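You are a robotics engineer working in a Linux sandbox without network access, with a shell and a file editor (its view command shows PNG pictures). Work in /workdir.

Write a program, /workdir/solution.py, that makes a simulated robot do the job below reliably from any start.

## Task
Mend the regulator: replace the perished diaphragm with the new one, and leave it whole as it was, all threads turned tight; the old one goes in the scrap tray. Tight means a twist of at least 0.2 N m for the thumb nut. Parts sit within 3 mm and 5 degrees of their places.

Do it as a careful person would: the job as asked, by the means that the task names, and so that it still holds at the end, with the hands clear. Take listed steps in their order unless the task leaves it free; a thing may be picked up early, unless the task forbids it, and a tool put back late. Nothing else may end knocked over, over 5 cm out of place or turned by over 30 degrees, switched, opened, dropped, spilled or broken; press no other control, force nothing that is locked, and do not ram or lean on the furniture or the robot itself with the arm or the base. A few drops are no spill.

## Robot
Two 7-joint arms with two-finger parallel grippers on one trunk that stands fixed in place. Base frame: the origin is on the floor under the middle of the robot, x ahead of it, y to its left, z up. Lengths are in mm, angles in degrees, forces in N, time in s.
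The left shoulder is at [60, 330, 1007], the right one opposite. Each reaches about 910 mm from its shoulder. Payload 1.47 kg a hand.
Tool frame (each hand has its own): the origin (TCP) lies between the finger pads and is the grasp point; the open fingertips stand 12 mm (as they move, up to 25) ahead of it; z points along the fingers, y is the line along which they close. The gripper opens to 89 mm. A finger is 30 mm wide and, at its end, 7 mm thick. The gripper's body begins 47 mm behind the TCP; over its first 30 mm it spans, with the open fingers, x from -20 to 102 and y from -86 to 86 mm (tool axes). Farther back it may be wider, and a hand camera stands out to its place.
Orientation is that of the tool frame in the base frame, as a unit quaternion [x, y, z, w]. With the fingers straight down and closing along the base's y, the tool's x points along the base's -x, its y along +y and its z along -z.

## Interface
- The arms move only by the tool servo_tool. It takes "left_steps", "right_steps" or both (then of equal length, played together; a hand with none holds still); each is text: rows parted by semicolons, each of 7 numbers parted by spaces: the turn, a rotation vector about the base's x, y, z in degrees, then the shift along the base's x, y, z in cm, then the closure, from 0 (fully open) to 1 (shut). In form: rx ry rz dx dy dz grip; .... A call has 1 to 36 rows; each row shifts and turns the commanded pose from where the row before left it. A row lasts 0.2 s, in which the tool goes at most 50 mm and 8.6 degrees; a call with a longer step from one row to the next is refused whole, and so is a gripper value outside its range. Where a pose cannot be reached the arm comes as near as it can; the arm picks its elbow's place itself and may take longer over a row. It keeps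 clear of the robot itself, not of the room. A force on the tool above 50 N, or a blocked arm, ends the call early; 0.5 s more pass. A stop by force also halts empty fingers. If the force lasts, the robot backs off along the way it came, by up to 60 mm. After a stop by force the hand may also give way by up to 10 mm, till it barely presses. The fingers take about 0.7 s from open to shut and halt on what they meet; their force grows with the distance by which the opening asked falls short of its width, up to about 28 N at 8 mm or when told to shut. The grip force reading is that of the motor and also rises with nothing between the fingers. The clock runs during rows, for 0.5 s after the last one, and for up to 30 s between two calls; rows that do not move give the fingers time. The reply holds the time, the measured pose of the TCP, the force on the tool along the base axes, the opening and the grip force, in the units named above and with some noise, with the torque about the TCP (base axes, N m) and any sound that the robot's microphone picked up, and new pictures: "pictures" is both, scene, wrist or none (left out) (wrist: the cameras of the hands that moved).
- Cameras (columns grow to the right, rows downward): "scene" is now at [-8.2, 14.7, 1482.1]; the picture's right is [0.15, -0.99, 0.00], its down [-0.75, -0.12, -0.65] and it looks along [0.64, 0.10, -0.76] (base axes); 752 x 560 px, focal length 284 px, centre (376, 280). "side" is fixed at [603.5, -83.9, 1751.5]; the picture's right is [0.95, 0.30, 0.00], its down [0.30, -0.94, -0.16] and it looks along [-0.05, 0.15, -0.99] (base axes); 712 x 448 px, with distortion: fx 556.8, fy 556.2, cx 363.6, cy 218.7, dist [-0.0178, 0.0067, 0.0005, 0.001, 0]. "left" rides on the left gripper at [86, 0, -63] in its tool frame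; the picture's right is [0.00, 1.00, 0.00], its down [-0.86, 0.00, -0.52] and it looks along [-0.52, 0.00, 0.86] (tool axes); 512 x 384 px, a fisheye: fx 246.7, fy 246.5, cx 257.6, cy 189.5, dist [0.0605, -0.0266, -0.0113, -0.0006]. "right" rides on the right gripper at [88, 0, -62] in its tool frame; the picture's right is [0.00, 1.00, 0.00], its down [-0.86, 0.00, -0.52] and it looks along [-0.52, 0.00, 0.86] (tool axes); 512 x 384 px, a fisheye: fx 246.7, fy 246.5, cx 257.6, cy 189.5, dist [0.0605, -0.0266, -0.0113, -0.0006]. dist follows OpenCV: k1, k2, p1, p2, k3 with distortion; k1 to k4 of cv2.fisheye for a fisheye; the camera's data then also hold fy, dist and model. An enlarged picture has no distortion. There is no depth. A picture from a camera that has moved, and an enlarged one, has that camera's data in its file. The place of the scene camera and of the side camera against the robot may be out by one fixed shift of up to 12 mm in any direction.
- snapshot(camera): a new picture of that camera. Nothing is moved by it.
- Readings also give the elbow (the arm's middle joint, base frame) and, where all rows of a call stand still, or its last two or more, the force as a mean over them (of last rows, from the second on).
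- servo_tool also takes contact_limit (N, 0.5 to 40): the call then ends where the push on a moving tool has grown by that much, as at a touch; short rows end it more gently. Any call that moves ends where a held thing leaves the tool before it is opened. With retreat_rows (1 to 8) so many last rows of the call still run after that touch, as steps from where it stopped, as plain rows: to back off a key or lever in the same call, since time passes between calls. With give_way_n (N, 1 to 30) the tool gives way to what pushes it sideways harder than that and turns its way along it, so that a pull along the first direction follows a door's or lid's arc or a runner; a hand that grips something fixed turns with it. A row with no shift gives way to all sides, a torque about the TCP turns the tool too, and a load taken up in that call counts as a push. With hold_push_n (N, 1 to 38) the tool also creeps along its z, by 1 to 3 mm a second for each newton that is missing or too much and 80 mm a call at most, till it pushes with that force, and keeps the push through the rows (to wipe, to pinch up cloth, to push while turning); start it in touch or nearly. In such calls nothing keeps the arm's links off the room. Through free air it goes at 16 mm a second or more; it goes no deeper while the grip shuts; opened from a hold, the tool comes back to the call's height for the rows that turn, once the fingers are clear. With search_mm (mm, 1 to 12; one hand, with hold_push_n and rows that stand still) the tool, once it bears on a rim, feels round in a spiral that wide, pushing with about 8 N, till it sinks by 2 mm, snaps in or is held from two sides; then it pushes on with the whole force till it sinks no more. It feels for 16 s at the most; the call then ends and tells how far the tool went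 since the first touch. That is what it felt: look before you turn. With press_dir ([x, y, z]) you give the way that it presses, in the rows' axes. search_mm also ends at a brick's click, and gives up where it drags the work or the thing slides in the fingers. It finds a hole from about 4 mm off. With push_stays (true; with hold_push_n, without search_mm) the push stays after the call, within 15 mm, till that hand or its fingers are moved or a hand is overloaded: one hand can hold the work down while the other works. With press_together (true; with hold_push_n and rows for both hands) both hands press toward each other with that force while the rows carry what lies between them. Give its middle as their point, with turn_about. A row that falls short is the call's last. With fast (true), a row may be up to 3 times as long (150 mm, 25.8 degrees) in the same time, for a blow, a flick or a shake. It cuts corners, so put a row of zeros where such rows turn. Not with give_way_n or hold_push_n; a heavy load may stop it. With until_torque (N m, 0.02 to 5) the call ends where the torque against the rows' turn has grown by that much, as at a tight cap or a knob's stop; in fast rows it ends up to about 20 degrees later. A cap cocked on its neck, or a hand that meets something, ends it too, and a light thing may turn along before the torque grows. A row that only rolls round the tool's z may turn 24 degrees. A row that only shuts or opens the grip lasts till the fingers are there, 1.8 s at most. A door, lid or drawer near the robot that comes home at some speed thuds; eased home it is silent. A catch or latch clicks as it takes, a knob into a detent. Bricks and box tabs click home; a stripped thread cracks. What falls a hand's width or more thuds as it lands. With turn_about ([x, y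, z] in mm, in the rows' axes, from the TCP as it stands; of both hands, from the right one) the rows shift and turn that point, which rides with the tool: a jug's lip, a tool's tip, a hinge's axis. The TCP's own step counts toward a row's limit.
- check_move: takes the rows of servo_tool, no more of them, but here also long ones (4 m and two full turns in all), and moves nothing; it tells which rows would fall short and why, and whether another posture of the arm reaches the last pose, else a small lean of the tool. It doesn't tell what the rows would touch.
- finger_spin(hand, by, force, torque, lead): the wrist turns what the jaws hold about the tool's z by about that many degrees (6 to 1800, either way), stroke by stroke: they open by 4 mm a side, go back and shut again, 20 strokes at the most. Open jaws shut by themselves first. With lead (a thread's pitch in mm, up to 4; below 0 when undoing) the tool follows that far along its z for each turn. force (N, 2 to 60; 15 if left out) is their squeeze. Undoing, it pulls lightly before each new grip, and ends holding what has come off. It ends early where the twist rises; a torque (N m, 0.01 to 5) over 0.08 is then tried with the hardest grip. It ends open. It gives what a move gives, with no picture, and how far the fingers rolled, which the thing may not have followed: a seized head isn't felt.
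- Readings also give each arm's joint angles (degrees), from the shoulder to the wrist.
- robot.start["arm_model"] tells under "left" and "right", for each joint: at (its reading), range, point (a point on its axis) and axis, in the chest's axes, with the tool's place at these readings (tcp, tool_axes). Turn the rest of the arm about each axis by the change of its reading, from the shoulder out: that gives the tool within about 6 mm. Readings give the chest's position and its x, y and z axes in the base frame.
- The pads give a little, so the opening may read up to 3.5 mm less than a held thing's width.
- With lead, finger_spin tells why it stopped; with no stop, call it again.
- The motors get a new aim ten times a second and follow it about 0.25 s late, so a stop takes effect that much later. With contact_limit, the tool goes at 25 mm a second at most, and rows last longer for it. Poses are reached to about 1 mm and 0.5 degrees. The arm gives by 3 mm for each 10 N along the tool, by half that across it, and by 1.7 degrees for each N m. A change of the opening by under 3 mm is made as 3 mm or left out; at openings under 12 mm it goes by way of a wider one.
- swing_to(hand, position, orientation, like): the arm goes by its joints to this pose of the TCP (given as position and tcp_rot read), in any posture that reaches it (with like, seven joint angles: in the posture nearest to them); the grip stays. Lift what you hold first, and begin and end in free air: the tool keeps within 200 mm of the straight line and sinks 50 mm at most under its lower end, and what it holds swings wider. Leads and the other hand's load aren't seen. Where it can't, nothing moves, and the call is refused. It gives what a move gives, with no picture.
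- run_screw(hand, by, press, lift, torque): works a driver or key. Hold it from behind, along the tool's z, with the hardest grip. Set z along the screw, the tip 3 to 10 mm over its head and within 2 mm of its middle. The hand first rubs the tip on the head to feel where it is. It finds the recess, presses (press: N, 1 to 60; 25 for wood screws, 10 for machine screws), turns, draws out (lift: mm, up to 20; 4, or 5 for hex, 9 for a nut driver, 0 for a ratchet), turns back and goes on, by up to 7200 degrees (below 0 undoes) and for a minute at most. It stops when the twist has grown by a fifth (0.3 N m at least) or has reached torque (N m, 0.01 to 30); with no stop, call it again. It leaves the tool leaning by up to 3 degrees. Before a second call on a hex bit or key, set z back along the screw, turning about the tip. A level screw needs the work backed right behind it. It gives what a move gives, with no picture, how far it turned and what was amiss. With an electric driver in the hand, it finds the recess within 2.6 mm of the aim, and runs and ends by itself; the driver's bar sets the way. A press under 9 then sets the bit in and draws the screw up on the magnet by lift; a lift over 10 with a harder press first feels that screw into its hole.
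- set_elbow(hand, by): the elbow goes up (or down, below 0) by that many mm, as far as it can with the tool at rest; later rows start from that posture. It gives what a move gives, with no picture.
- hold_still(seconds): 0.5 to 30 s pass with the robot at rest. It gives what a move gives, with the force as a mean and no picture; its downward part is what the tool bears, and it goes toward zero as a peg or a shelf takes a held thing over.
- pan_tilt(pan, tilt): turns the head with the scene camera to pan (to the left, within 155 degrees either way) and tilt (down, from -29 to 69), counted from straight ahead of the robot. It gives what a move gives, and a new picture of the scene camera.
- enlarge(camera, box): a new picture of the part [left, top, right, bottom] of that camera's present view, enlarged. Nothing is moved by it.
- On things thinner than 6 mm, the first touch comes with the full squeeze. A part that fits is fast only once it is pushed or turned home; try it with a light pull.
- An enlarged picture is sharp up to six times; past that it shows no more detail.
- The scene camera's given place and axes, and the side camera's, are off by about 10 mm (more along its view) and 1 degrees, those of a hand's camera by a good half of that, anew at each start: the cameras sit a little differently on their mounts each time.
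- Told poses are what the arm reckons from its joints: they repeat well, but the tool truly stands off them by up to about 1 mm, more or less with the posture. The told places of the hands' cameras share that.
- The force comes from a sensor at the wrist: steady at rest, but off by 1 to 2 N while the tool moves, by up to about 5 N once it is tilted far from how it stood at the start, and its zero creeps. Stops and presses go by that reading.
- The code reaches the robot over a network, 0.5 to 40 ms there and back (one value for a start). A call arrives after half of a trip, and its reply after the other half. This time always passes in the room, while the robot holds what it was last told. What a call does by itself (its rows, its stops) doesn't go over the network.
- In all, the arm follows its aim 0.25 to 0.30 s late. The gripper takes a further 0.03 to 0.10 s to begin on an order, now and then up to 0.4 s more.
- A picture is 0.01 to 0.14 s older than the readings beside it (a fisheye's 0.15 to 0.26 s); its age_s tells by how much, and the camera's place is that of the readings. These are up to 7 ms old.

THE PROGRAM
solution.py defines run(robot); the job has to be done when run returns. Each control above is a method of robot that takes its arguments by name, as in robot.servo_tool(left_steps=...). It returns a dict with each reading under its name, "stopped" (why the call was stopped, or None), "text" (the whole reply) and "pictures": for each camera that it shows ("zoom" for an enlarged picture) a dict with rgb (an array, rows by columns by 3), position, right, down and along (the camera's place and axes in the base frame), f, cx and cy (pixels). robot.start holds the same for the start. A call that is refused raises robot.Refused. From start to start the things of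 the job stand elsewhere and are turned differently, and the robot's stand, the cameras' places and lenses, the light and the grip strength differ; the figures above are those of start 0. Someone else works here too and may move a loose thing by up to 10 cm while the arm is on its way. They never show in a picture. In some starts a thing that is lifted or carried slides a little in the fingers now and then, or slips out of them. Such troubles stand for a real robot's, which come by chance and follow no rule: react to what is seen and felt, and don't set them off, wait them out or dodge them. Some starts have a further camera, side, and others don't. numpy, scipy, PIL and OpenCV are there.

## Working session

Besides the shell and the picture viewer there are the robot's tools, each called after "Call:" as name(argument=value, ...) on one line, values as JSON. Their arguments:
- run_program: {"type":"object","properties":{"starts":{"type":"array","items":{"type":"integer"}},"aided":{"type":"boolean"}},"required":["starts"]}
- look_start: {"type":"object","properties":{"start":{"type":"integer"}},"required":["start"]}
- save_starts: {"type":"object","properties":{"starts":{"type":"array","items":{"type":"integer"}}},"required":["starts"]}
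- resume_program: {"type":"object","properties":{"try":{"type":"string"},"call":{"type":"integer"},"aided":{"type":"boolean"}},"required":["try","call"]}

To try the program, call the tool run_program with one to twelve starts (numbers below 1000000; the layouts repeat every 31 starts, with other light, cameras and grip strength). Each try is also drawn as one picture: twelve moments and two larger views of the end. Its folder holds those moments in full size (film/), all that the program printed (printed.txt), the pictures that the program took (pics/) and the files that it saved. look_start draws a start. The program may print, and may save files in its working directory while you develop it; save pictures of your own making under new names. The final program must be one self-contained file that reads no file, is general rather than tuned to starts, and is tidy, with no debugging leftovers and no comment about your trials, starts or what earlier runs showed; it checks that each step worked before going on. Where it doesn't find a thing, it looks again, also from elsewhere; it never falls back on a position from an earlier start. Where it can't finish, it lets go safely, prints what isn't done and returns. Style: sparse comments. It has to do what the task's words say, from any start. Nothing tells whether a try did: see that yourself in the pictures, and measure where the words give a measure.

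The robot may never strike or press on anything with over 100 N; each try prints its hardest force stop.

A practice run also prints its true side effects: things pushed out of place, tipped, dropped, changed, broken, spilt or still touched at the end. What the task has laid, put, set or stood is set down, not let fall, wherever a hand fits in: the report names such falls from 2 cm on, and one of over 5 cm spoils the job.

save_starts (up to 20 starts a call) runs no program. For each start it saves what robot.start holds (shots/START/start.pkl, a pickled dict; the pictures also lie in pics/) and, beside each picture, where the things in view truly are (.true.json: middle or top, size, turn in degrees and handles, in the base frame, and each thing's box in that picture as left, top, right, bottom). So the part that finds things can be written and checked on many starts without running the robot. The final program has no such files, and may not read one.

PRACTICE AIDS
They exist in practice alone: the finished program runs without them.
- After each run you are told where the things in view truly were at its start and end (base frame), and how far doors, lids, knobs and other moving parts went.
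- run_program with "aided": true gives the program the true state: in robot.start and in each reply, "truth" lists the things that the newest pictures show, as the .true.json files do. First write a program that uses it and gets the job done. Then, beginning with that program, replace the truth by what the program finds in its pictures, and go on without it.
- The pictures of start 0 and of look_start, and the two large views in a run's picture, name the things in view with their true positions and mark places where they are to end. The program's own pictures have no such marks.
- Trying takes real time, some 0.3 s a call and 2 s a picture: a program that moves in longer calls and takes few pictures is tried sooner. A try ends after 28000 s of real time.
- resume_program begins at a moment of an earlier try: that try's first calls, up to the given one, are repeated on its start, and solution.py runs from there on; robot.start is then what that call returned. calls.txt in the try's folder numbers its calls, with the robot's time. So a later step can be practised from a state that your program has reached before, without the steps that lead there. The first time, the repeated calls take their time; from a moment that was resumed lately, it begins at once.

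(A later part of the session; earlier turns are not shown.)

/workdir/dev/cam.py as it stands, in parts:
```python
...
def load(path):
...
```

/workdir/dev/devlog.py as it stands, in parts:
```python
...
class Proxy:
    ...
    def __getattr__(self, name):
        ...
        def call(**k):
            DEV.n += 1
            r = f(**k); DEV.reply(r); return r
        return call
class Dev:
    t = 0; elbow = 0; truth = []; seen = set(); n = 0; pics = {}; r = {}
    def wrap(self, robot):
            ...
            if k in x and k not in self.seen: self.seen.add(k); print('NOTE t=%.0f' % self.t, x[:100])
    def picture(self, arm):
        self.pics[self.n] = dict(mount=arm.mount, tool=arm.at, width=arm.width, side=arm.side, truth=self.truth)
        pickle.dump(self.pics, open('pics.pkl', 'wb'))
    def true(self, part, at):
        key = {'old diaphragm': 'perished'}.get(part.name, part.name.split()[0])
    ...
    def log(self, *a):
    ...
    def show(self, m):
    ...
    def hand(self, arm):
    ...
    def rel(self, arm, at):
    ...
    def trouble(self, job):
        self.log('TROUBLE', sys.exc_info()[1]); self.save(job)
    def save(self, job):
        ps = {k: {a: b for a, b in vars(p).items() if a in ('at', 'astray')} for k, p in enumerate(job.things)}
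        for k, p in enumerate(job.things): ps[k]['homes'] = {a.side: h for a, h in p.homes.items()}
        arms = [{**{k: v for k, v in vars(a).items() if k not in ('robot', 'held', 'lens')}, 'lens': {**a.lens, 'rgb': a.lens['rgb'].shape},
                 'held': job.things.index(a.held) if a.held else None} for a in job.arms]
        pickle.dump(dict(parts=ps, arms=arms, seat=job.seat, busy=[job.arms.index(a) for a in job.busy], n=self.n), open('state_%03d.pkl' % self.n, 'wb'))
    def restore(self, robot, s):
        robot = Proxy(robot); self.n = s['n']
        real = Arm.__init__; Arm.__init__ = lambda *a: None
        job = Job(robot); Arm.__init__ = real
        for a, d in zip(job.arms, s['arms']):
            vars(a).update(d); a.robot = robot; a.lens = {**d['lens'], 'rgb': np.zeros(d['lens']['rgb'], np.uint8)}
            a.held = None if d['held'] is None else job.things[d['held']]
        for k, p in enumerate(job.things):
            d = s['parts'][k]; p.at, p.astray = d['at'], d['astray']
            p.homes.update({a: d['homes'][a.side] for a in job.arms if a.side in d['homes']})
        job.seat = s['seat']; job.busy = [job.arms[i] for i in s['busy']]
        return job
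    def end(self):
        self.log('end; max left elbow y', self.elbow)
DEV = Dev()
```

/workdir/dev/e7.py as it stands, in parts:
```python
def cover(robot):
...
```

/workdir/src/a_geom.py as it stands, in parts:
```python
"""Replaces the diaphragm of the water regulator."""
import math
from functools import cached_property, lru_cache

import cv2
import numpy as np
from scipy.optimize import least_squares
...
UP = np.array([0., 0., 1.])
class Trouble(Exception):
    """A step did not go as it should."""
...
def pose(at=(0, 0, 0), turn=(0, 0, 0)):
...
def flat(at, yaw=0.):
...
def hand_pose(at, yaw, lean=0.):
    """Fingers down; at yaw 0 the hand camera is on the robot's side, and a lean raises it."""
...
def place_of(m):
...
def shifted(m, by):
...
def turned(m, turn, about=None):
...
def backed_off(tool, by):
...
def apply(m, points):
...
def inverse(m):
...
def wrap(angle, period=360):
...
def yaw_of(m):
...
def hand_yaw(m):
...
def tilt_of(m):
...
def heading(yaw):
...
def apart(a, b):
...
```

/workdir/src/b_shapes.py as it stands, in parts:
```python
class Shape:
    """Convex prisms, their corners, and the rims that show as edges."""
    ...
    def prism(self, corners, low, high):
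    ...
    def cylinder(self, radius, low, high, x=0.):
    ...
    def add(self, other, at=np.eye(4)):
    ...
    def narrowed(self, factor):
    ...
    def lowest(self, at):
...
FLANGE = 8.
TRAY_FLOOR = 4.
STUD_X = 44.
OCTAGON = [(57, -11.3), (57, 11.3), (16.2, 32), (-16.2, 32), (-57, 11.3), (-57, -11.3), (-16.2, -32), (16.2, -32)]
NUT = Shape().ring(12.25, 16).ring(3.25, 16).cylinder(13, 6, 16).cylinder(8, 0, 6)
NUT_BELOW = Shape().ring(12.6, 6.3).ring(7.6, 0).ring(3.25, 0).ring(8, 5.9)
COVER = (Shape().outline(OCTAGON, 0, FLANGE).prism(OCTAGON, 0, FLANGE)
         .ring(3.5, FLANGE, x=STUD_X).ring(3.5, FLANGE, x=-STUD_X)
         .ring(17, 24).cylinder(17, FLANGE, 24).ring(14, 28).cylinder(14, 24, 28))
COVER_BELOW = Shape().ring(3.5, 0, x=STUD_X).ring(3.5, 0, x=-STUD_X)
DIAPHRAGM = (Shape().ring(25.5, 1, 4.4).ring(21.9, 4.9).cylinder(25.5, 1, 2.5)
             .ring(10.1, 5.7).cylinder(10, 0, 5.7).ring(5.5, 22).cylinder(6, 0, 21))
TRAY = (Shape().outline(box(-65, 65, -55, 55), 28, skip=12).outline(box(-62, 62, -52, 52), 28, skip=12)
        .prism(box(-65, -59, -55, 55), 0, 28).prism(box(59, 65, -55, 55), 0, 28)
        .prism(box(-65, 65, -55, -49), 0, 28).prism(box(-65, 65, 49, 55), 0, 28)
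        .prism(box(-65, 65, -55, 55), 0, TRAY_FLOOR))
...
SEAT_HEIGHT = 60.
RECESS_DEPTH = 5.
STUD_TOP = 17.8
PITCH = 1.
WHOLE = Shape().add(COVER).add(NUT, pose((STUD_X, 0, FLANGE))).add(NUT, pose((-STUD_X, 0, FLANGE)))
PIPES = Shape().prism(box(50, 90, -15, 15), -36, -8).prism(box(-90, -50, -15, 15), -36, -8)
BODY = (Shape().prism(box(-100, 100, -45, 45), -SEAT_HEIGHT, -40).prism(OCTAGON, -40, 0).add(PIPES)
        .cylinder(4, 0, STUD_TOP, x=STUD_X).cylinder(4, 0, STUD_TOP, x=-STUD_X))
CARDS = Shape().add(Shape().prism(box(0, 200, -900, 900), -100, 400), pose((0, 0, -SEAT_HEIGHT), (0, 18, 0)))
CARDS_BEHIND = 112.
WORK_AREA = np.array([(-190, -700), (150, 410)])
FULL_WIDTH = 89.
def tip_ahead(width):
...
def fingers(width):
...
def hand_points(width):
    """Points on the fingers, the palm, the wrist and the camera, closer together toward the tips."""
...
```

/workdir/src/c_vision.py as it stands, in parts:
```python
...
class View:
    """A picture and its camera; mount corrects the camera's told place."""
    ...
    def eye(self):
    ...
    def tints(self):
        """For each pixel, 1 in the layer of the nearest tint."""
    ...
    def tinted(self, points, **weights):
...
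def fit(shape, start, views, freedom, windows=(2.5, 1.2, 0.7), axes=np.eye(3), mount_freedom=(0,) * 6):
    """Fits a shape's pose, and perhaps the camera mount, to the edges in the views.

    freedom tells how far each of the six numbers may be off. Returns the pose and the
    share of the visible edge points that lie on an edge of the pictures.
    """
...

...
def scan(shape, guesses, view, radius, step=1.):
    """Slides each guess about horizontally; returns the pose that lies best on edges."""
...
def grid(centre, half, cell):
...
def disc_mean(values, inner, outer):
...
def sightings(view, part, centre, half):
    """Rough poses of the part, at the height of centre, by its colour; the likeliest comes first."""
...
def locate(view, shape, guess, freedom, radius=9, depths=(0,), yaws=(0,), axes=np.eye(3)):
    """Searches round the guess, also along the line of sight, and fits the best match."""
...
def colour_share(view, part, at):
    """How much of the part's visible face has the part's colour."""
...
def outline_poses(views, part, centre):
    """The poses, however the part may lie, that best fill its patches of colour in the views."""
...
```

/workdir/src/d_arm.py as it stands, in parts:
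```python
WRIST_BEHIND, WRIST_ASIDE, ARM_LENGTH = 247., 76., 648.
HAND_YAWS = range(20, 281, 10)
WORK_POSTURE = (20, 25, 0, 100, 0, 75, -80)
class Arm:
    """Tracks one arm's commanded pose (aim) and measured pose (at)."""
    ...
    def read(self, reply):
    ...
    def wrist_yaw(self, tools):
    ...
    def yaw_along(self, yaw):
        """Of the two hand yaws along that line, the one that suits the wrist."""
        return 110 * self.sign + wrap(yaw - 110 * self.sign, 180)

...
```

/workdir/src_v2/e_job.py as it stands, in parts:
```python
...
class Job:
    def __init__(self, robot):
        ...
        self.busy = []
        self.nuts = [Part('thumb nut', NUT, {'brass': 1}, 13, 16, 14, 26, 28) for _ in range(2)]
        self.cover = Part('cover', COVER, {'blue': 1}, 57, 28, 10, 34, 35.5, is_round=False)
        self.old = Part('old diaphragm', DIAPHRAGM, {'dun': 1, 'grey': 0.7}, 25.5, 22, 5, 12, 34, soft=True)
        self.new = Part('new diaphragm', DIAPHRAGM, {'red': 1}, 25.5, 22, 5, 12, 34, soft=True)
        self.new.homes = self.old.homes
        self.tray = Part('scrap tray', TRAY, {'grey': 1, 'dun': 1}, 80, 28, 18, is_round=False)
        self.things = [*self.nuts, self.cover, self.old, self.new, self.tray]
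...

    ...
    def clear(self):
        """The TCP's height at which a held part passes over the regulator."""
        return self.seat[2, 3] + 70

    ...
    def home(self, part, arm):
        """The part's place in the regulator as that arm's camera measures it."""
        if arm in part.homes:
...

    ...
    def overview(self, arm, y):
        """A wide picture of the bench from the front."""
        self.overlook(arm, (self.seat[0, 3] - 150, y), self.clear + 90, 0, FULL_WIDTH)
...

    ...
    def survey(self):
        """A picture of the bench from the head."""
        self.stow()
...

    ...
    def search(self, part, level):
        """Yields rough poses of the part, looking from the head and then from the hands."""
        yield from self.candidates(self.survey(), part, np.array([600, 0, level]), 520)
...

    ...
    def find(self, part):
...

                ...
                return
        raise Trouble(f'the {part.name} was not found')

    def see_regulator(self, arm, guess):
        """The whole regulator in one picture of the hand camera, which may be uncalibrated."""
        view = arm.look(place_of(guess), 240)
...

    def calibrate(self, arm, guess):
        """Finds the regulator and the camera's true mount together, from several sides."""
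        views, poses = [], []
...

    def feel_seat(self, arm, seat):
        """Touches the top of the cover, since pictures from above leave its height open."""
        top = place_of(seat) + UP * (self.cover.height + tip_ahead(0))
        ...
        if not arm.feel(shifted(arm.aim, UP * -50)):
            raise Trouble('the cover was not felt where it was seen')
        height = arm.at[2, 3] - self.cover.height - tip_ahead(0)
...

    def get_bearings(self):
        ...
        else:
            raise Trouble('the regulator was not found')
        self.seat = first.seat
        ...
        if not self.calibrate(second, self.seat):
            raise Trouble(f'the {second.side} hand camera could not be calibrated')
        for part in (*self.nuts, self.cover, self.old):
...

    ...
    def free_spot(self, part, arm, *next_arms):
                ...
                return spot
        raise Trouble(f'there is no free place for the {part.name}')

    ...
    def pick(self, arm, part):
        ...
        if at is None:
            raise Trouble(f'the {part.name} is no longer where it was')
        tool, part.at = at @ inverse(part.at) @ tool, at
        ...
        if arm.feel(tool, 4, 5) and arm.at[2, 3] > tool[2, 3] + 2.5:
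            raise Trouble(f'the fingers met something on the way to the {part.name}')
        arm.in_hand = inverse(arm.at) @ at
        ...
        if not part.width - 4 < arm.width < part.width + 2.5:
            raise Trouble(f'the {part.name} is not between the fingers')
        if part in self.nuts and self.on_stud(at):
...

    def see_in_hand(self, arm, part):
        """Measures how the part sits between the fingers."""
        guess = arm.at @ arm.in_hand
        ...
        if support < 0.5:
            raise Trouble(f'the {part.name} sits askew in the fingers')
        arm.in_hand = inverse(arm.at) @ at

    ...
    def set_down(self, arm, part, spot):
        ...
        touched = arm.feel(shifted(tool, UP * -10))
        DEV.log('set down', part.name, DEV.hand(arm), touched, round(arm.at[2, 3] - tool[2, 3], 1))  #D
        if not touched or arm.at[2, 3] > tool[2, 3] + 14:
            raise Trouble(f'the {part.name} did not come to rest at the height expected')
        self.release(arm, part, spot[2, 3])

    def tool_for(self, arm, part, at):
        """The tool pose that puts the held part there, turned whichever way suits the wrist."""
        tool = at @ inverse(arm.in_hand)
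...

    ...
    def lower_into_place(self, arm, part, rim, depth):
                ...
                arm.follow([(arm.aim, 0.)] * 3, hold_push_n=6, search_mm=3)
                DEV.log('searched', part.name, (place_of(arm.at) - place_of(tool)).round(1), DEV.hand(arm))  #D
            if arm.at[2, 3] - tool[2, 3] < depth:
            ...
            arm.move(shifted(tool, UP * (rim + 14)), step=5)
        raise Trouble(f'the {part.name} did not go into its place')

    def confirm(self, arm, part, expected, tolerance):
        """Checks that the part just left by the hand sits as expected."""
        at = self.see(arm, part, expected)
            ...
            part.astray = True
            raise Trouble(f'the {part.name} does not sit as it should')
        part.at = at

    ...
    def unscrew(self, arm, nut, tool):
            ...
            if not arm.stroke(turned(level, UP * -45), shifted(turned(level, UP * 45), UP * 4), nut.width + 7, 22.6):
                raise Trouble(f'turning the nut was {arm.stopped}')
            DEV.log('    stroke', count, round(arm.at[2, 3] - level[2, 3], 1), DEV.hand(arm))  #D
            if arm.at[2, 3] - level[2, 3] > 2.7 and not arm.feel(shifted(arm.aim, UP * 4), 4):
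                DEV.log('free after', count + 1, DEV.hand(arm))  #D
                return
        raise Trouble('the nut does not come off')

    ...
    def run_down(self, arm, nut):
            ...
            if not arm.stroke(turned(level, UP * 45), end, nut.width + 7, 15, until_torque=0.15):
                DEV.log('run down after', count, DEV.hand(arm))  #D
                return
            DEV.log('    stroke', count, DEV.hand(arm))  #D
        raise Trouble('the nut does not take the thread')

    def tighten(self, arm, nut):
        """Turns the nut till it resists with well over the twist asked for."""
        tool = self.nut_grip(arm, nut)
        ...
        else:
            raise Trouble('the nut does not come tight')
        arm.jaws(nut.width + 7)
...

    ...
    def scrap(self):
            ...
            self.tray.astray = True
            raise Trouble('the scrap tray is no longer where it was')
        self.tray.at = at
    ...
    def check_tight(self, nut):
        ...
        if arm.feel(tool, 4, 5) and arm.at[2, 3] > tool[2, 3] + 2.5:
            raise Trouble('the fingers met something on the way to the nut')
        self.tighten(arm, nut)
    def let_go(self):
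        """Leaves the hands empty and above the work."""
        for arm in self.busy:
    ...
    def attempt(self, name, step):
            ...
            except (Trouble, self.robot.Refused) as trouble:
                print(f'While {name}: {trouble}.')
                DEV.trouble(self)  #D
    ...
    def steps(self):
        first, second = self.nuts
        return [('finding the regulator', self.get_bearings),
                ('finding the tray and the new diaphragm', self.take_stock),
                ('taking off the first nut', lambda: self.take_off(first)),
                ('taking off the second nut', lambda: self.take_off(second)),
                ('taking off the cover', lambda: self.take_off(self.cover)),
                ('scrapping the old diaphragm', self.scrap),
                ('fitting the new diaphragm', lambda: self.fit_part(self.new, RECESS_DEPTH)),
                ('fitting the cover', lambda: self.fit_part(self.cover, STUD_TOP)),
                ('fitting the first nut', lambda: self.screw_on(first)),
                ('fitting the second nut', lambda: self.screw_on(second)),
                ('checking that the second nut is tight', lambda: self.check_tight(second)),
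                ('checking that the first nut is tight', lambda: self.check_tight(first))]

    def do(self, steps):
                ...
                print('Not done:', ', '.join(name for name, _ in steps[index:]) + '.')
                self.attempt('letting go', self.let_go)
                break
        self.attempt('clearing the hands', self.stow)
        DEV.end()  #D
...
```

```bash
cd /workdir && df -h . | tail -1 && du -sh runs && cat >> src/c_vision.py <<'E'


def best_pose(views, part, rough):
    """The part's pose near a rough one, standing or not, from two views; also how well it fits."""
    yaws = (0,) if part.is_round else range(0, 180, 5)
    guesses = [scan(part.shape, [flat(place_of(rough), yaw) for yaw in yaws], views[0], 36, 1 + part.radius / 60)]
    if part.grips:
        guesses += outline_poses(views, part, part.middle(rough))
    tilt = 10 if part.grips else 0
    mount, found = views[0].mount, []
    for guess in guesses:
        for view in views:
            view.mount = mount
        at, support = fit(part.all_round, guess, views, (4, 4, 4, tilt, tilt, 0 if part.is_round else 6),
                          (4, 2.5, 1.2, 0.7), guess[:3, :3], (1.5, 0, 0, 0, 0, 0))
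        share = max(colour_share(view, part, at) for view in views)
        found.append((at, support * min(1., share / 0.6)))
    DEV.log('   hypotheses', [(round(tilt_of(at)), round(s, 2)) for at, s in found])  #D
    return max(found, key=lambda pair: pair[1])
E
rm src/e_job.py
cat > src/e_plan.py <<'E'


BITES = ((0, 8), (0, 4), (-6, 6), (6, 6), (-6, 4), (6, 4), (-11, 4), (11, 4))
NOMINAL_SEAT = (650., 0., 800.)
Grasp = namedtuple('Grasp', 'tool width square cost')


class Part:
    """A loose thing. Its colour shows at the height waist; grips are (width, height), the usual one first."""

    def __init__(self, name, shape, tints, radius, waist, grips=(), below=Shape(), is_round=True, soft=False):
        self.name, self.shape, self.tints = name, shape, tints
        self.radius, self.waist, self.grips, self.is_round = radius, waist, grips, is_round
        self.height = shape.points[:, 2].max()
        self.all_round = Shape().add(shape).add(below)
        self.coloured = shape.corners
        self.squeezed = [shape.narrowed(k) for k in (0.8, 0.83, 0.86, 0.89, 0.93, 1)] if soft else [shape]
        self.at = None
        self.astray = self.undisturbed = False
        self.homes, self.axes, self.tried = {}, {}, []

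    def middle(self, at=None):
        return apply(self.at if at is None else at, UP * self.waist)

    @cached_property
    def holds(self):
        """Tool poses on the part, with their widths and costs; the first is the square one."""
        ways = [(hand_pose(UP * height, 0, lean) @ pose((aside, 0, depth - tip_ahead(width))), width,
                 10 + 0.5 * abs(lean) + abs(aside) + abs(depth - 8) + 15 * rank)
                for rank, (width, height) in enumerate(self.grips)
                for lean in wrap(np.arange(0, 360, 10)) for aside, depth in BITES]
        tools, widths, costs = (np.array(column) for column in zip(*ways))
        costs[0] = 0
        return tools, widths, costs

    @property
    def width(self):
        return self.grips[0][0]

    @property
    def hold(self):
        """The TCP's height over the foot in the square grasp."""
        return self.holds[0][0, 2, 3]

    def landing(self, in_hand, width):
        """How badly the part, held so, can be stood up on the origin, and the tool pose for it at yaw 0."""
        options = []
        for lean in range(-35, 56, 5):
            tool = hand_pose((0, 0, 0), 0, lean)
            at = tool @ in_hand
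            foot = self.shape.lowest(at)
            low = min(foot, (hand_points(width) @ tool[2, :3]).min() - 1)
            cost = tilt_of(at) + 3 * (foot - low) + 0.2 * abs(lean)
            options.append((cost, shifted(tool, -np.array([*self.middle(at)[:2], low]))))
        return min(options, key=lambda option: option[0])


class Workplace:
    """What is known of the things, and how a hand can get at them."""

    def __init__(self):
        self.nuts = [Part('thumb nut', NUT, {'brass': 1}, 13, 12, [(26, 11)], NUT_BELOW) for _ in range(2)]
        self.cover = Part('cover', COVER, {'blue': 1}, 57, 10, [(34, 19), (64, 4)], COVER_BELOW, is_round=False)
        self.old, self.new = (Part(name, DIAPHRAGM, tints, 25.5, 5, [(12, 17), (51, 3)], soft=True) for name, tints in
                              (('old diaphragm', {'dun': 1, 'grey': 0.7}), ('new diaphragm', {'red': 1})))
        self.new.homes = self.old.homes
        self.new.coloured = Shape().cylinder(25.5, 1, 4.4).corners
        self.tray = Part('scrap tray', TRAY, {'grey': 1, 'dun': 1}, 80, 18, is_round=False)
        self.things = [*self.nuts, self.cover, self.old, self.new, self.tray]
        self.seat = flat(NOMINAL_SEAT, 90)

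    @property
    def bench(self):
        return self.seat[2, 3] - SEAT_HEIGHT

    @property
    def clear(self):
        """The TCP's height at which a held part passes over the regulator."""
        return self.seat[2, 3] + 70

    def on_bench(self, point):
        return np.array([point[0], point[1], self.bench])

    def in_work_area(self, point):
        offset = (point - place_of(self.seat))[:2]
        return ((offset > WORK_AREA[0]) & (offset < WORK_AREA[1])).all()

    def home(self, part, arm):
        """The part's place in the regulator as that arm's camera measures it."""
        if arm in part.homes:
            return part.homes[arm]
        if part in self.nuts:
            return arm.seat @ pose((STUD_X * (1 - 2 * self.nuts.index(part)), 0, FLANGE))
        return arm.seat @ pose(UP * (0 if part is self.cover else -RECESS_DEPTH))

    def on_regulator(self, at):
        x, y, _ = apply(inverse(self.seat), place_of(at))
        return abs(x) < 100 and abs(y) < 45

    def on_stud(self, at):
        x, y, z = apply(inverse(self.seat), place_of(at))
        return math.hypot(abs(x) - STUD_X, y) < 6 and z > -4 and tilt_of(at) < 15

    def in_tray(self, at):
        x, y, z = apply(inverse(self.tray.at), place_of(at))
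        return abs(x) < 50 and abs(y) < 40 and z < 30

    def at_rest(self, part, at):
        """The measured pose, set upright if it nearly is, and onto the surface that it nearly touches."""
        azimuth = math.degrees(math.atan2(at[1, 2], at[0, 2]))
        middle = part.middle(at)
        if tilt_of(at) < 5 + 60 / part.radius:
            at = flat(middle - UP * part.waist, yaw_of(self.seat if part.is_round else at))
        elif part.is_round:
            at = flat(place_of(at), azimuth) @ pose(turn=(0, tilt_of(at), 0))
        if self.on_regulator(at):
            level = self.seat[2, 3] + BOARD_TOP
        else:
            level = self.bench + TRAY_FLOOR * (part is not self.tray and not self.tray.astray and self.in_tray(at))
        gap = part.shape.lowest(at) - level
        return shifted(at, UP * -gap) if gap < 5 else at

    def cards(self, behind=0.):
        ahead = wrap(yaw_of(self.seat) - 90, 180)
        return Shape().add(CARDS, flat(place_of(self.seat), ahead) @ pose((max(CARDS_BEHIND, behind), 0, 0)))

    def others(self, part):
        return [other for other in self.things if other is not part and other.at is not None and not other.astray]

    def obstacles(self, part, at):
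        shape = self.cards(at[0, 3] + part.radius - self.seat[0, 3]).add(BODY, self.seat)
        for other in self.others(part):
            shape.add(other.shape, other.at)
        return shape

    def grasp(self, arm, part, at, square=False):
        """The best way for that arm to take the part at that pose, or None."""
        if part in self.nuts and self.on_stud(at):
            tool = hand_pose(apply(at, UP * part.hold), arm.yaw_along(yaw_of(self.seat)))
            return Grasp(tool, part.width, True, 0) if arm.reaches(shifted(tool, UP * 10)) else None
        holds, widths, costs = (column[:1 if square else None] for column in part.holds)
        spins = np.arange(0, 360, 15)
        tools = np.array([at @ flat((0, 0, 0), spin) for spin in spins])[:, None] @ holds
        yaws = arm.wrist_yaw(tools)
        lean = np.degrees(np.arccos(np.clip(-tools[..., 2, 2], -1, 1)))
        roll = np.degrees(np.arcsin(np.clip(np.abs(tools[..., 2, 1]), 0, 1)))
        costs = costs + 0.05 * np.abs(yaws - 90) + 0.2 * lean + 0.7 * roll
        if not part.is_round:
            costs += 0.15 * np.abs(wrap(spins, 180))[:, None]
        for failed in part.tried:
            costs += 8 * ((tools[..., :3, :3] * failed[:3, :3]).sum((2, 3)) > 2.85)
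        usable = (yaws > YAW_RANGE[0]) & (yaws < YAW_RANGE[1]) & (lean < 58) & (roll < 30)
        costs[~(usable & arm.reaches(shifted(tools, UP * 25)))] = np.inf
        obstacles, best = self.obstacles(part, at), None
        for spin, hold in zip(*np.unravel_index(np.argsort(costs, axis=None), costs.shape)):
            cost, tool, width = costs[spin, hold], tools[spin, hold], widths[hold]
            if cost >= (best.cost if best else np.inf):
                break
            points = apply(backed_off(tool, tip_ahead(width + 12) - tip_ahead(width)), hand_points(width + 12))
            room = 4 * (points[:, 2].min() - self.bench)
            if room > 2.5 and part.shape.gap(apply(inverse(at), points)) > 2.5:
                room = min(room, obstacles.gap(points), 12)
                if room > 2.5:
                    cost += 12 - room + (part.landing(inverse(tool) @ at, width)[0] if hold else 0)
                    if not best or cost < best.cost:
                        best = Grasp(tool, width, hold == 0, cost)
        return best

    def placing(self, arm, part, spot, in_hand, width):
        """A tool pose that stands the held part on the spot with room round the hand, or None."""
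        base = part.landing(in_hand, width)[1]
        if part.is_round:
            yaws = [arm.sign * yaw for yaw in sorted(range(*YAW_RANGE, 15), key=lambda yaw: abs(yaw - 90))]
        else:
            yaws = [arm.yaw_along(yaw_of(spot) - yaw_of(base @ in_hand))]
        obstacles = self.obstacles(part, spot)
        for yaw in yaws:
            tool = flat(place_of(spot), yaw) @ base
            if arm.reaches(shifted(tool, UP * 35), 4) and obstacles.gap(apply(tool, hand_points(width + 12))) > 9:
                return tool
        return None
E
cat > src/f_find.py <<'E'


class Finder(Workplace):
    """Moves the cameras about and finds the things."""

    def __init__(self, robot):
        super().__init__()
        self.robot = robot
        self.arms = [Arm(robot, 'left'), Arm(robot, 'right')]
        self.active = None
        self.sides = cycle([(150, 40), (60, 170), (130, 30), (90, 200)])

    def regroup(self, arm):
        """Brings the arm to a well-stretched posture over the bench."""
        if arm.aim[2, 3] < self.clear + 55:
            arm.move(arm.raised(arm.aim, self.clear + 60))
        arm.swing(hand_pose((NOMINAL_SEAT[0] - 60, 150 * arm.sign, self.clear + 60), 75 * arm.sign), WORK_POSTURE)

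    def stow(self):
        if self.active:
            self.regroup(self.active)
            self.active.swing(self.active.rest, self.active.rest_posture)
            self.active = None

    def use(self, arm):
        if self.active is not arm:
            self.stow()
            self.active = arm
            self.regroup(arm)

    def arm_near(self, point):
        if self.active and apart(point, self.active.shoulder) < 660:
            return self.active
        return min(self.arms, key=lambda arm: apart(point, arm.shoulder))

    def overlook(self, arm, point, height, yaw=75, lead=45, opening=FULL_WIDTH):
        """Brings the hand over the point and that far past it, but never far behind the regulator."""
        self.use(arm)
        tcp = np.array([*point[:2], height]) + lead * heading(yaw * arm.sign)
        tcp[:2] = np.clip(tcp[:2], (500, -600), place_of(self.seat)[:2] + (30, WORK_AREA[1, 1]))
        arm.travel(arm.drawn_in(hand_pose(tcp, yaw * arm.sign), 12), self.clear, opening)

    def overview(self, arm, y):
        """A wide picture of the bench from the front."""
        self.overlook(arm, (self.seat[0, 3] - 90, y), self.clear + 70, 30, 0)
        return arm.look()

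    def survey(self):
        """A picture of the bench from the head."""
        self.stow()
        whole = View(self.robot.pan_tilt(pan=0, tilt=48)['pictures']['scene'])
        corners = [(x, y, self.bench) for x in (470, 850) for y in (-560, 560)]
        pixels = np.clip(whole.pixels(corners), 0, whole.rgb.shape[1::-1])
        frame = [int(v) for v in (*pixels.min(0), *pixels.max(0))]
        return View(self.robot.enlarge(camera='scene', box=frame)['pictures']['zoom'])

    def masked(self, view, part):
        """The view, blind to other things of the part's colour."""
        if part in self.nuts:
            view.lookalikes.add(PIPES, self.seat)
        if part in (self.old, self.tray):
            view.lookalikes.add(self.cards())
        for other in self.others(part):
            if other.tints.keys() == part.tints.keys():
                view.lookalikes.add(other.shape, other.at)
        return view

    def candidates(self, view, part, centre, half):
        return [at for at in sightings(self.masked(view, part), part, centre, half)
                if self.in_work_area(place_of(at)) and not (part is self.tray and self.on_regulator(at))]

    def search(self, part, level):
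        """Yields rough poses of the part, looking from the head and then from the hands."""
        yield from self.candidates(self.survey(), part, np.array([600, 0, level]), 520)
        for y, from_front in ((200, True), (-200, True), (-60, False), (60, False), (-400, True)):
            point = np.array([self.seat[0, 3], self.seat[1, 3] + y, level])
            arm = self.arm_near(point)
            if from_front:
                view = self.overview(arm, point[1])
            else:
                self.overlook(arm, point, self.clear + 60)
                view = arm.look()
            yield from self.candidates(view, part, point, 260)

    def see(self, arm, part, guess):
        """The part's pose from where the hand is, if it still lies much as guessed; else None."""
        view = arm.look(part.middle(guess), 2 * part.radius + 45)
        standing = tilt_of(guess) < 1
        spin = 0 if part.is_round or not standing else 3
        at, support = locate(view, part.shape if standing else part.all_round, guess, (4, 4, 2, 0, 0, spin),
                             yaws=range(-16, 17, 4) if spin else (0,))
        share = colour_share(view, part, at)
        DEV.log('  see', part.name, DEV.show(at), round(support, 2), round(share, 2), DEV.true(part, at))  #D
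        if support < (0.55 if standing else 0.35) or share < 0.5:
            return None
        ray, drop = part.middle(at) - view.eye, guess[2, 3] - at[2, 3]
        return shifted(at, ray / ray[2] * drop) if abs(drop) < 2.5 else at

    def examine(self, part, rough):
        """The part's pose near a rough one, however it lies, from two sides; or None."""
        point = part.middle(rough)
        arm, views = self.arm_near(point), []
        for yaw in next(self.sides):
            self.overlook(arm, point, self.clear + part.radius / 2, yaw, 0)
            views.append(self.masked(arm.look(point, 2 * part.radius + 110), part))
        at, support = best_pose(views, part, rough)
        DEV.log('  examine', part.name, DEV.show(at), round(support, 2), DEV.true(part, at)); DEV.case(self, part, rough, views)  #D
        twins = [other for other in self.others(part) if other.shape is part.shape]
        if support < 0.45 or any(np.linalg.norm(other.middle() - part.middle(at)) < 10 for other in twins):
            return None
        return self.at_rest(part, at)

    def find(self, part):
        """Looks for the part round its last place, then everywhere."""
        def places():
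            if part.at is not None:
                point = self.on_bench(place_of(part.at))
                arm = self.arm_near(point)
                self.overlook(arm, point, self.clear + 60)
                yield from self.candidates(arm.look(), part, point, 200)
            if part is self.old:
                yield shifted(self.tray.at, UP * TRAY_FLOOR)
                yield shifted(self.seat, UP * -RECESS_DEPTH)
            yield from self.search(part, self.bench)

        part.astray = True
        for place in places():
            at = self.examine(part, place)
            if at is not None:
                part.at, part.astray = at, False
                return
        raise Trouble(f'the {part.name} was not found')

    def see_regulator(self, arm, guess):
        """The whole regulator in one picture of the hand camera, which may be uncalibrated."""
        view = arm.look(place_of(guess), 240)
        for rough in sightings(view, self.cover, place_of(guess), 40)[:1]:
            rough = flat(place_of(rough), yaw_of(guess) + wrap(yaw_of(rough) - yaw_of(guess), 180))
            at, support = locate(view, WHOLE, rough, (5, 5, 8, 0, 0, 3), 12, range(-16, 17, 8), range(-12, 13, 4))
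            DEV.log('  regulator', arm.side, DEV.show(at), round(support, 2))  #D
            if support > 0.45:
                return view, at
        return view, None

    def calibrate(self, arm, guess):
        """Finds the regulator and the camera's true mount together, from several sides."""
        views, poses = [], []
        arm.mount = np.eye(4)
        for yaw, height in ((85, 58), (30, 28), (90, 3), (140, 28), (195, 33), (165, 48), (110, 43), (50, 48)):
            self.overlook(arm, place_of(guess), self.clear + height, yaw, opening=70)
            view, at = self.see_regulator(arm, guess)
            if at is not None:
                views.append(view)
                poses.append(at)
                guess = flat((*place_of(at)[:2], guess[2, 3]), yaw_of(at))
            if len(views) == 5 or not views and yaw == 30:
                break
        if len(views) < 3:
            return False
        equations = np.vstack([np.c_[view.told[:3, :3], -np.eye(3)] for view in views] + [0.05 * np.eye(3, 6)])
        solved = np.linalg.lstsq(equations, np.r_[-np.ravel([place_of(at) for at in poses]), 0, 0, 0], rcond=None)[0]
        seat, mount = flat(solved[3:], np.median([yaw_of(at) for at in poses])), pose(solved[:3])
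        height = self.feel_seat(arm, seat) if all(a.seat is None for a in self.arms) else self.seat[2, 3]
        rise = UP * (height - seat[2, 3])
        for view in views:
            view.mount = mount @ pose(view.told[:3, :3].T @ rise)
        seat, support = fit(WHOLE, shifted(seat, rise), views, (5, 5, 0, 0, 0, 2), (2.5, 1.2, 0.7, 0.7),
                            mount_freedom=(5, 5, 5, 0.7, 0.7, 0.7))
        DEV.log('calibrated', arm.side, DEV.show(seat), round(support, 2), len(views), place_of(views[0].mount).round(1), DEV.true(self.cover, seat))  #D
        if support > 0.4:
            arm.seat, arm.mount = seat, views[0].mount
        return support > 0.4

    def feel_seat(self, arm, seat):
        """Touches the top of the cover, since pictures from above leave its height open."""
        top = place_of(seat) + UP * (self.cover.height + tip_ahead(0))
        arm.travel(arm.drawn_in(hand_pose(top + UP * 25, arm.yaw_along(yaw_of(seat)))), self.clear, 0.)
        if not arm.feel(shifted(arm.aim, UP * -50)):
            raise Trouble('the cover was not felt where it was seen')
        height = arm.at[2, 3] - self.cover.height - tip_ahead(0)
        arm.move(shifted(arm.aim, UP * 20))
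        return height

    def get_bearings(self):
        for arm in self.arms:
            arm.seat = None
        for rough in self.search(self.cover, self.seat[2, 3]):
            first = self.arm_near(place_of(rough))
            self.seat = flat((*place_of(rough)[:2], self.seat[2, 3]), 90)
            if self.calibrate(first, rough):
                break
        else:
            self.seat = flat(NOMINAL_SEAT, 90)
            raise Trouble('the regulator was not found')
        self.seat = first.seat
        second = self.arms[1 - self.arms.index(first)]
        if not self.calibrate(second, self.seat):
            raise Trouble(f'the {second.side} hand camera could not be calibrated')
        for part in (*self.nuts, self.cover, self.old):
            part.at, part.undisturbed = self.home(part, first), True
E
cat > src/g_hand.py <<'E'


class Handler(Finder):
    """Takes parts and leaves them."""

    def free_spot(self, arm, part, in_hand, width, taker):
        """A tool pose that leaves the part on bare bench near by, where the taker can get it squarely."""
        view = self.overview(arm, self.seat[1, 3])
        cell = 5.
        points = grid(self.on_bench(place_of(self.seat)), 350, cell)
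        bare = disc_mean(view.tinted(points, bench=1), 0, 2) > 0.5
        gap = cv2.distanceTransform(bare.astype(np.uint8), cv2.DIST_L2, 5) * cell
        if not part.is_round:
            along = np.round(25 * heading(yaw_of(self.seat))[:2] / cell).astype(int)
            gap = np.min([np.roll(gap, k * along, (0, 1)) for k in (-1, 0, 1)], 0) - 10
        cost = np.linalg.norm(points - self.on_bench(place_of(part.at)), axis=2) - 3 * np.minimum(gap, 70)
        usable = (gap > 36) & (points[..., 0] < self.seat[0, 3] + 10) & (points[..., 0] > 500)
        for user in (arm, taker):
            usable &= np.linalg.norm((points - user.shoulder)[..., :2], axis=2) < 690
        for point in points[usable][np.argsort(cost[usable])][:1200:3]:
            spot = flat(point, yaw_of(self.seat))
            tool = self.placing(arm, part, spot, in_hand, width)
            later = tool is not None and self.grasp(taker, part, spot, square=True)
            if later and later.cost < 6 + 8 * len(part.tried):
                return tool
        raise Trouble(f'there is no free place for the {part.name}')

    def approach(self, arm, part, grasp):
        """Brings the open fingers round the part after a last look; returns the tool pose."""
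        self.use(arm)
        arm.travel(backed_off(grasp.tool, part.height + 14), self.clear, grasp.width + 12)
        part.astray = True
        at = self.see(arm, part, part.at)
        if at is None:
            raise Trouble(f'the {part.name} is no longer where it was')
        tool, part.at = at @ inverse(part.at) @ grasp.tool, at
        part.tried.append(tool)
        arm.move(backed_off(tool, part.height + 4))
        arm.feel(tool, 4, 5)
        if np.linalg.norm(place_of(arm.at) - place_of(tool)) > 3.5:
            raise Trouble(f'the fingers met something on the way to the {part.name}')
        arm.in_hand = inverse(arm.at) @ at
        if part.undisturbed and grasp.square:
            self.see_in_hand(arm, part)
            at = arm.at @ arm.in_hand
            part.homes[arm] = flat(place_of(at), yaw_of(at))
            DEV.log('home', part.name, DEV.show(part.homes[arm]))  #D
        return tool

    def pick(self, arm, part, grasp):
        DEV.log('pick', part.name, arm.side, DEV.tool(grasp.tool), grasp[1:])  #D
        tool = self.approach(arm, part, grasp)
        part.undisturbed = False
        arm.jaws(0.)
        if not grasp.width - (4 if grasp.width == part.width else 14) < arm.width < grasp.width + 2.5:
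            raise Trouble(f'the {part.name} is not between the fingers')
        if part in self.nuts and self.on_stud(part.at):
            self.unscrew(arm, part, tool)
        if part.is_round and grasp.square:
            arm.in_hand = hand_pose(UP * part.hold, 0)
        arm.held, arm.held_width, part.astray, part.tried = part, arm.width, False, []
        arm.move(arm.drawn_in(shifted(arm.aim, UP * 20), -3), step=5)

    def unscrew(self, arm, nut, tool):
        """Turns the nut, with a light pull toward the end of the thread, till it comes away."""
        travel = max(self.seat[2, 3] + STUD_TOP - 3 - nut.at[2, 3], 0)
        for count in range(int(4 * travel / PITCH) + 16):
            rise = min(count * PITCH / 4, travel)
            level = shifted(tool, UP * rise)
            end = shifted(turned(level, UP * 45), UP * (4 if rise > travel - 2.5 else 0.5))
            if not arm.stroke(turned(level, UP * -45), end, nut.width + 7, 22.6):
                raise Trouble(f'turning the nut was {arm.stopped}')
            DEV.log('    stroke', count, round(arm.at[2, 3] - level[2, 3], 1), DEV.hand(arm))  #D
            if arm.width < nut.width - 4:
                raise Trouble('the nut is no longer between the fingers')
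            if arm.at[2, 3] - level[2, 3] > 2.7 and not arm.feel(shifted(arm.aim, UP * 4), 4):
                DEV.log('free after', count + 1, DEV.hand(arm))  #D
                return
            tool = arm.eased(tool)
            if apart(place_of(tool), place_of(self.home(nut, arm))) < 6:
                nut.axes[arm] = place_of(tool)[:2]
        raise Trouble('the nut does not come off')

    def see_in_hand(self, arm, part):
        """Measures how the part sits between the fingers."""
        guess = arm.at @ arm.in_hand
        view = arm.look(part.middle(guess), 2 * part.radius + 30)
        yaws = (0,) if part.is_round else range(-12, 13, 4)
        freedom = (3, 1, 1.5, 0.5, 2, 0 if part.is_round else 4)
        fits = [locate(view, shape, guess, freedom, 8, (-6, 0, 6), yaws, arm.at[:3, :3])
                for shape in (part.squeezed if arm.held else [part.shape])]
        at, support = max(fits, key=lambda found: found[1])
        DEV.log('  in hand', part.name, DEV.rel(arm, at), [round(s, 2) for _, s in fits], DEV.true(part, at))  #D
        if support < 0.5:
            raise Trouble(f'the {part.name} sits askew in the fingers')
        arm.in_hand = inverse(arm.at) @ at

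    def release(self, arm, part):
        part.astray = True
        arm.jaws(arm.held_width + 13)
        arm.move(backed_off(arm.aim, part.height + 14), step=10)

    def confirm(self, arm, part, expected, tolerance):
        """Checks that the part just left by the hand sits as expected."""
        part.at, part.astray = expected, True
        at = self.see(arm, part, expected)
        if at is None or np.linalg.norm(place_of(at) - place_of(expected)) > tolerance:
            raise Trouble(f'the {part.name} does not sit as it should')
        part.at, part.astray = at, False

    def set_down(self, arm, part, tool):
        arm.travel(shifted(tool, UP * 35), self.clear)
        arm.move(shifted(tool, UP * 20))
        touched = arm.feel(shifted(tool, UP * -10))
        DEV.log('set down', part.name, DEV.hand(arm), touched, round(arm.at[2, 3] - tool[2, 3], 1))  #D
        if not touched or arm.at[2, 3] > tool[2, 3] + 14:
            raise Trouble(f'the {part.name} did not come to rest at the height expected')
        part.at = self.at_rest(part, tool @ arm.in_hand)
        self.release(arm, part)
        if tilt_of(tool) > 172 and tilt_of(part.at) < 1:
            self.confirm(arm, part, part.at, 12)

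    def park(self, part, taker=None):
        """Moves the part to a free place on the bench, and sets it as nearly upright as can be."""
        grasps = {arm: self.grasp(arm, part, part.at) for arm in self.arms}
        able = [arm for arm in self.arms if grasps[arm]]
        if not able:
            part.astray = True
            raise Trouble(f'no hand can get at the {part.name}')
        arm = min(able, key=lambda arm: grasps[arm].cost + 0.05 * apart(place_of(part.at), arm.shoulder))
        grasp = grasps[arm]
        taker = taker or next(iter(part.homes), arm)
        tool = self.free_spot(arm, part, inverse(grasp.tool) @ part.at, grasp.width, taker)
        spot = self.at_rest(part, tool @ inverse(grasp.tool) @ part.at)
        self.pick(arm, part, grasp)
        if grasp.square:
            tool = self.placing(arm, part, flat(self.on_bench(part.middle(spot)), yaw_of(spot)), arm.in_hand, grasp.width)
        self.set_down(arm, part, tool)

    def fetch(self, part, users):
        """Returns one of these arms holding the part squarely, by way of the bench if need be."""
        for _ in range(5):
            if part.astray:
                self.find(part)
            for arm in users:
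                grasp = tilt_of(part.at) < 1 and self.grasp(arm, part, part.at, square=True)
                if grasp:
                    self.pick(arm, part, grasp)
                    return arm
            self.park(part, users[0])
        raise Trouble(f'the {part.name} cannot be got hold of')

    def let_go(self):
        """Leaves the hands empty and above the work."""
        arm = self.active
        if arm is None:
            return
        part = arm.held
        if not part and arm.aim[2, 3] < self.clear - 2:
            arm.jaws(max(arm.width + 8 * (arm.opening < 5), 20))
        self.regroup(arm)
        if part:
            part.at = arm.at @ arm.in_hand
            self.set_down(arm, part, self.free_spot(arm, part, arm.in_hand, round(arm.held_width), arm))
E
cat > src/h_job.py <<'E'


TORQUES = (0.33, 0.33, 0.28, 0.24)
TRIES = 7


class Job(Handler):
    def tool_for(self, arm, part, at):
        """The tool pose that puts the held part there, turned whichever way suits the wrist."""
        tool = at @ inverse(arm.in_hand)
        turn = arm.yaw_along(yaw_of(self.seat) if part.is_round else hand_yaw(tool)) - hand_yaw(tool)
        tool = turned(tool, UP * turn, place_of(at))
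        if tilt_of(tool) > 177.5:
            tool = hand_pose((0, 0, 0), hand_yaw(tool))
            tool = shifted(tool, place_of(at) - apply(tool, place_of(arm.in_hand)))
        return tool

    def lower_into_place(self, part, rim, depth):
        """Fetches the part and lowers it past a rim that high, till it is at most depth over its home."""
        arm = self.fetch(part, sorted(part.homes or self.arms, key=lambda a: apart(place_of(self.seat), a.shoulder)))
        home = self.home(part, arm)
        arm.travel(shifted(self.tool_for(arm, part, home), UP * (rim + 14)), self.clear)
        for _ in range(2):
            self.see_in_hand(arm, part)
            tool = self.tool_for(arm, part, home)
            arm.move(shifted(tool, UP * (rim + 8)))
            arm.settle(shifted(tool, UP * (rim + 3)))
            arm.feel(shifted(arm.aim, UP * -(rim + 7)), 4)
            DEV.log('lower', part.name, (place_of(arm.at) - place_of(tool)).round(1), DEV.hand(arm))  #D
            if arm.at[2, 3] - tool[2, 3] > depth:
                arm.follow([(arm.aim, 0.)] * 3, hold_push_n=6, search_mm=3)
                DEV.log('searched', part.name, (place_of(arm.at) - place_of(tool)).round(1), DEV.hand(arm))  #D
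            if arm.at[2, 3] - tool[2, 3] < depth:
                return arm, tool
            arm.move(shifted(tool, UP * (rim + 14)), step=5)
        raise Trouble(f'the {part.name} did not go into its place')

    def nut_grip(self, arm, nut):
        x, y, z = apply(self.home(nut, arm), UP * nut.hold)
        return hand_pose((*nut.axes.get(arm, (x, y)), z), arm.yaw_along(yaw_of(self.seat)))

    def run_down(self, nut):
        """Starts the nut on its stud and turns it till it bears; returns the arm."""
        arm, tool = self.lower_into_place(nut, STUD_TOP - FLANGE, 8.3)
        pressed = shifted(tool, UP * (arm.at[2, 3] - tool[2, 3] - 2.5))
        grip = self.nut_grip(arm, nut)
        arm.follow(arm.line([pressed, *(turned(pressed, UP * k, place_of(grip)) for k in (45, -45))], 2, 15))
        arm.held, nut.at, nut.astray = None, shifted(self.home(nut, arm), UP * 4), True
        for count in range(1, 40):
            level = shifted(grip, UP * max(6 - count * PITCH / 4, 0))
            end = shifted(turned(level, UP * -45), UP * (-3 if count < 4 else -0.5))
            if not arm.stroke(turned(level, UP * 45), end, nut.width + 7, 15, until_torque=0.15):
                DEV.log('run down after', count, DEV.hand(arm))  #D
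                return arm
            DEV.log('    stroke', count, DEV.hand(arm))  #D
            if arm.width < nut.width - 4:
                raise Trouble('the nut is no longer between the fingers')
            grip = arm.eased(grip)
            nut.axes[arm] = place_of(grip)[:2]
        raise Trouble('the nut does not take the thread')

    def tighten(self, arm, nut):
        """Turns the nut till it resists with well over the twist asked for."""
        tool = self.nut_grip(arm, nut)
        for torque in TORQUES:
            arm.follow(arm.regrip(turned(tool, UP * 25), nut.width + 7))
            arm.follow(arm.line([turned(tool, UP * -35)], 5, 3), until_torque=torque)
            DEV.log('tight', torque, DEV.hand(arm), arm.stopped[:50])  #D
            if 'torque' in arm.stopped and arm.width > nut.width - 4:
                break
        else:
            raise Trouble('the nut does not come tight')
        arm.jaws(nut.width + 7)
        arm.move(tool, shifted(tool, UP * 25), step=10)
        self.confirm(arm, nut, self.home(nut, arm), 2.5)

    def take_stock(self):
        for part in (self.tray, self.new):
            if part.at is None:
                self.find(part)

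    def take_off(self, part):
        for _ in range(5):
            if part.astray:
                self.find(part)
            if tilt_of(part.at) < 1 and part.at[2, 3] < self.bench + 3:
                return
            self.park(part)
        raise Trouble(f'the {part.name} cannot be stood on the bench')

    def measure_recess(self):
        """Lets a hand that can fetch the new diaphragm see how the old one sits."""
        if self.old.astray:
            self.find(self.old)
        for arm in self.arms:
            grasp = self.grasp(arm, self.old, self.old.at, square=True)
            if grasp and not self.old.homes and self.grasp(arm, self.new, self.new.at, square=True):
                self.approach(arm, self.old, grasp)
                arm.move(backed_off(arm.aim, 30), step=10)
                self.old.astray, self.old.tried = False, []

    def scrap(self):
        old, tray = self.old, self.tray
        for part in (tray, old):
            if part.astray:
                self.find(part)
        if self.in_tray(old.at):
            return
        arm = self.fetch(old, [min(self.arms, key=lambda arm: apart(place_of(tray.at), arm.shoulder))])
        self.overlook(arm, place_of(tray.at), self.clear + 30)
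        at = self.see(arm, tray, tray.at)
        tool = at is not None and self.placing(arm, old, shifted(at, UP * TRAY_FLOOR), arm.in_hand, old.width)
        if at is None or tool is None:
            tray.astray = True
            raise Trouble('the scrap tray is no longer where it was')
        tray.at = at
        self.set_down(arm, old, tool)

    def fit_part(self, part, rim):
        arm, _ = self.lower_into_place(part, rim, 2.5)
        part.at = self.home(part, arm)
        self.release(arm, part)
        self.confirm(arm, part, part.at, 2.7)

    def screw_on(self, nut):
        self.tighten(self.run_down(nut), nut)

    def check_tight(self, nut):
        arm = next(iter(nut.homes))
        self.use(arm)
        tool = self.nut_grip(arm, nut)
        arm.travel(shifted(tool, UP * 22), self.clear, nut.width + 12)
        if arm.feel(tool, 4, 5) and arm.at[2, 3] > tool[2, 3] + 2.5:
            raise Trouble('the fingers met something on the way to the nut')
        self.tighten(arm, nut)

    def attempt(self, name, step):
        for count in range(TRIES):
            try:
                if count:
                    self.let_go()
                step()
                return True
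            except (Trouble, self.robot.Refused) as trouble:
                print(f'While {name}: {trouble}.')
                DEV.trouble(self)  #D
        return False

    def steps(self):
        first, second = self.nuts
        return [('finding the regulator', self.get_bearings),
                ('finding the tray and the new diaphragm', self.take_stock),
                ('taking off the first nut', lambda: self.take_off(first)),
                ('taking off the second nut', lambda: self.take_off(second)),
                ('taking off the cover', lambda: self.take_off(self.cover)),
                ('measuring the recess', self.measure_recess),
                ('scrapping the old diaphragm', self.scrap),
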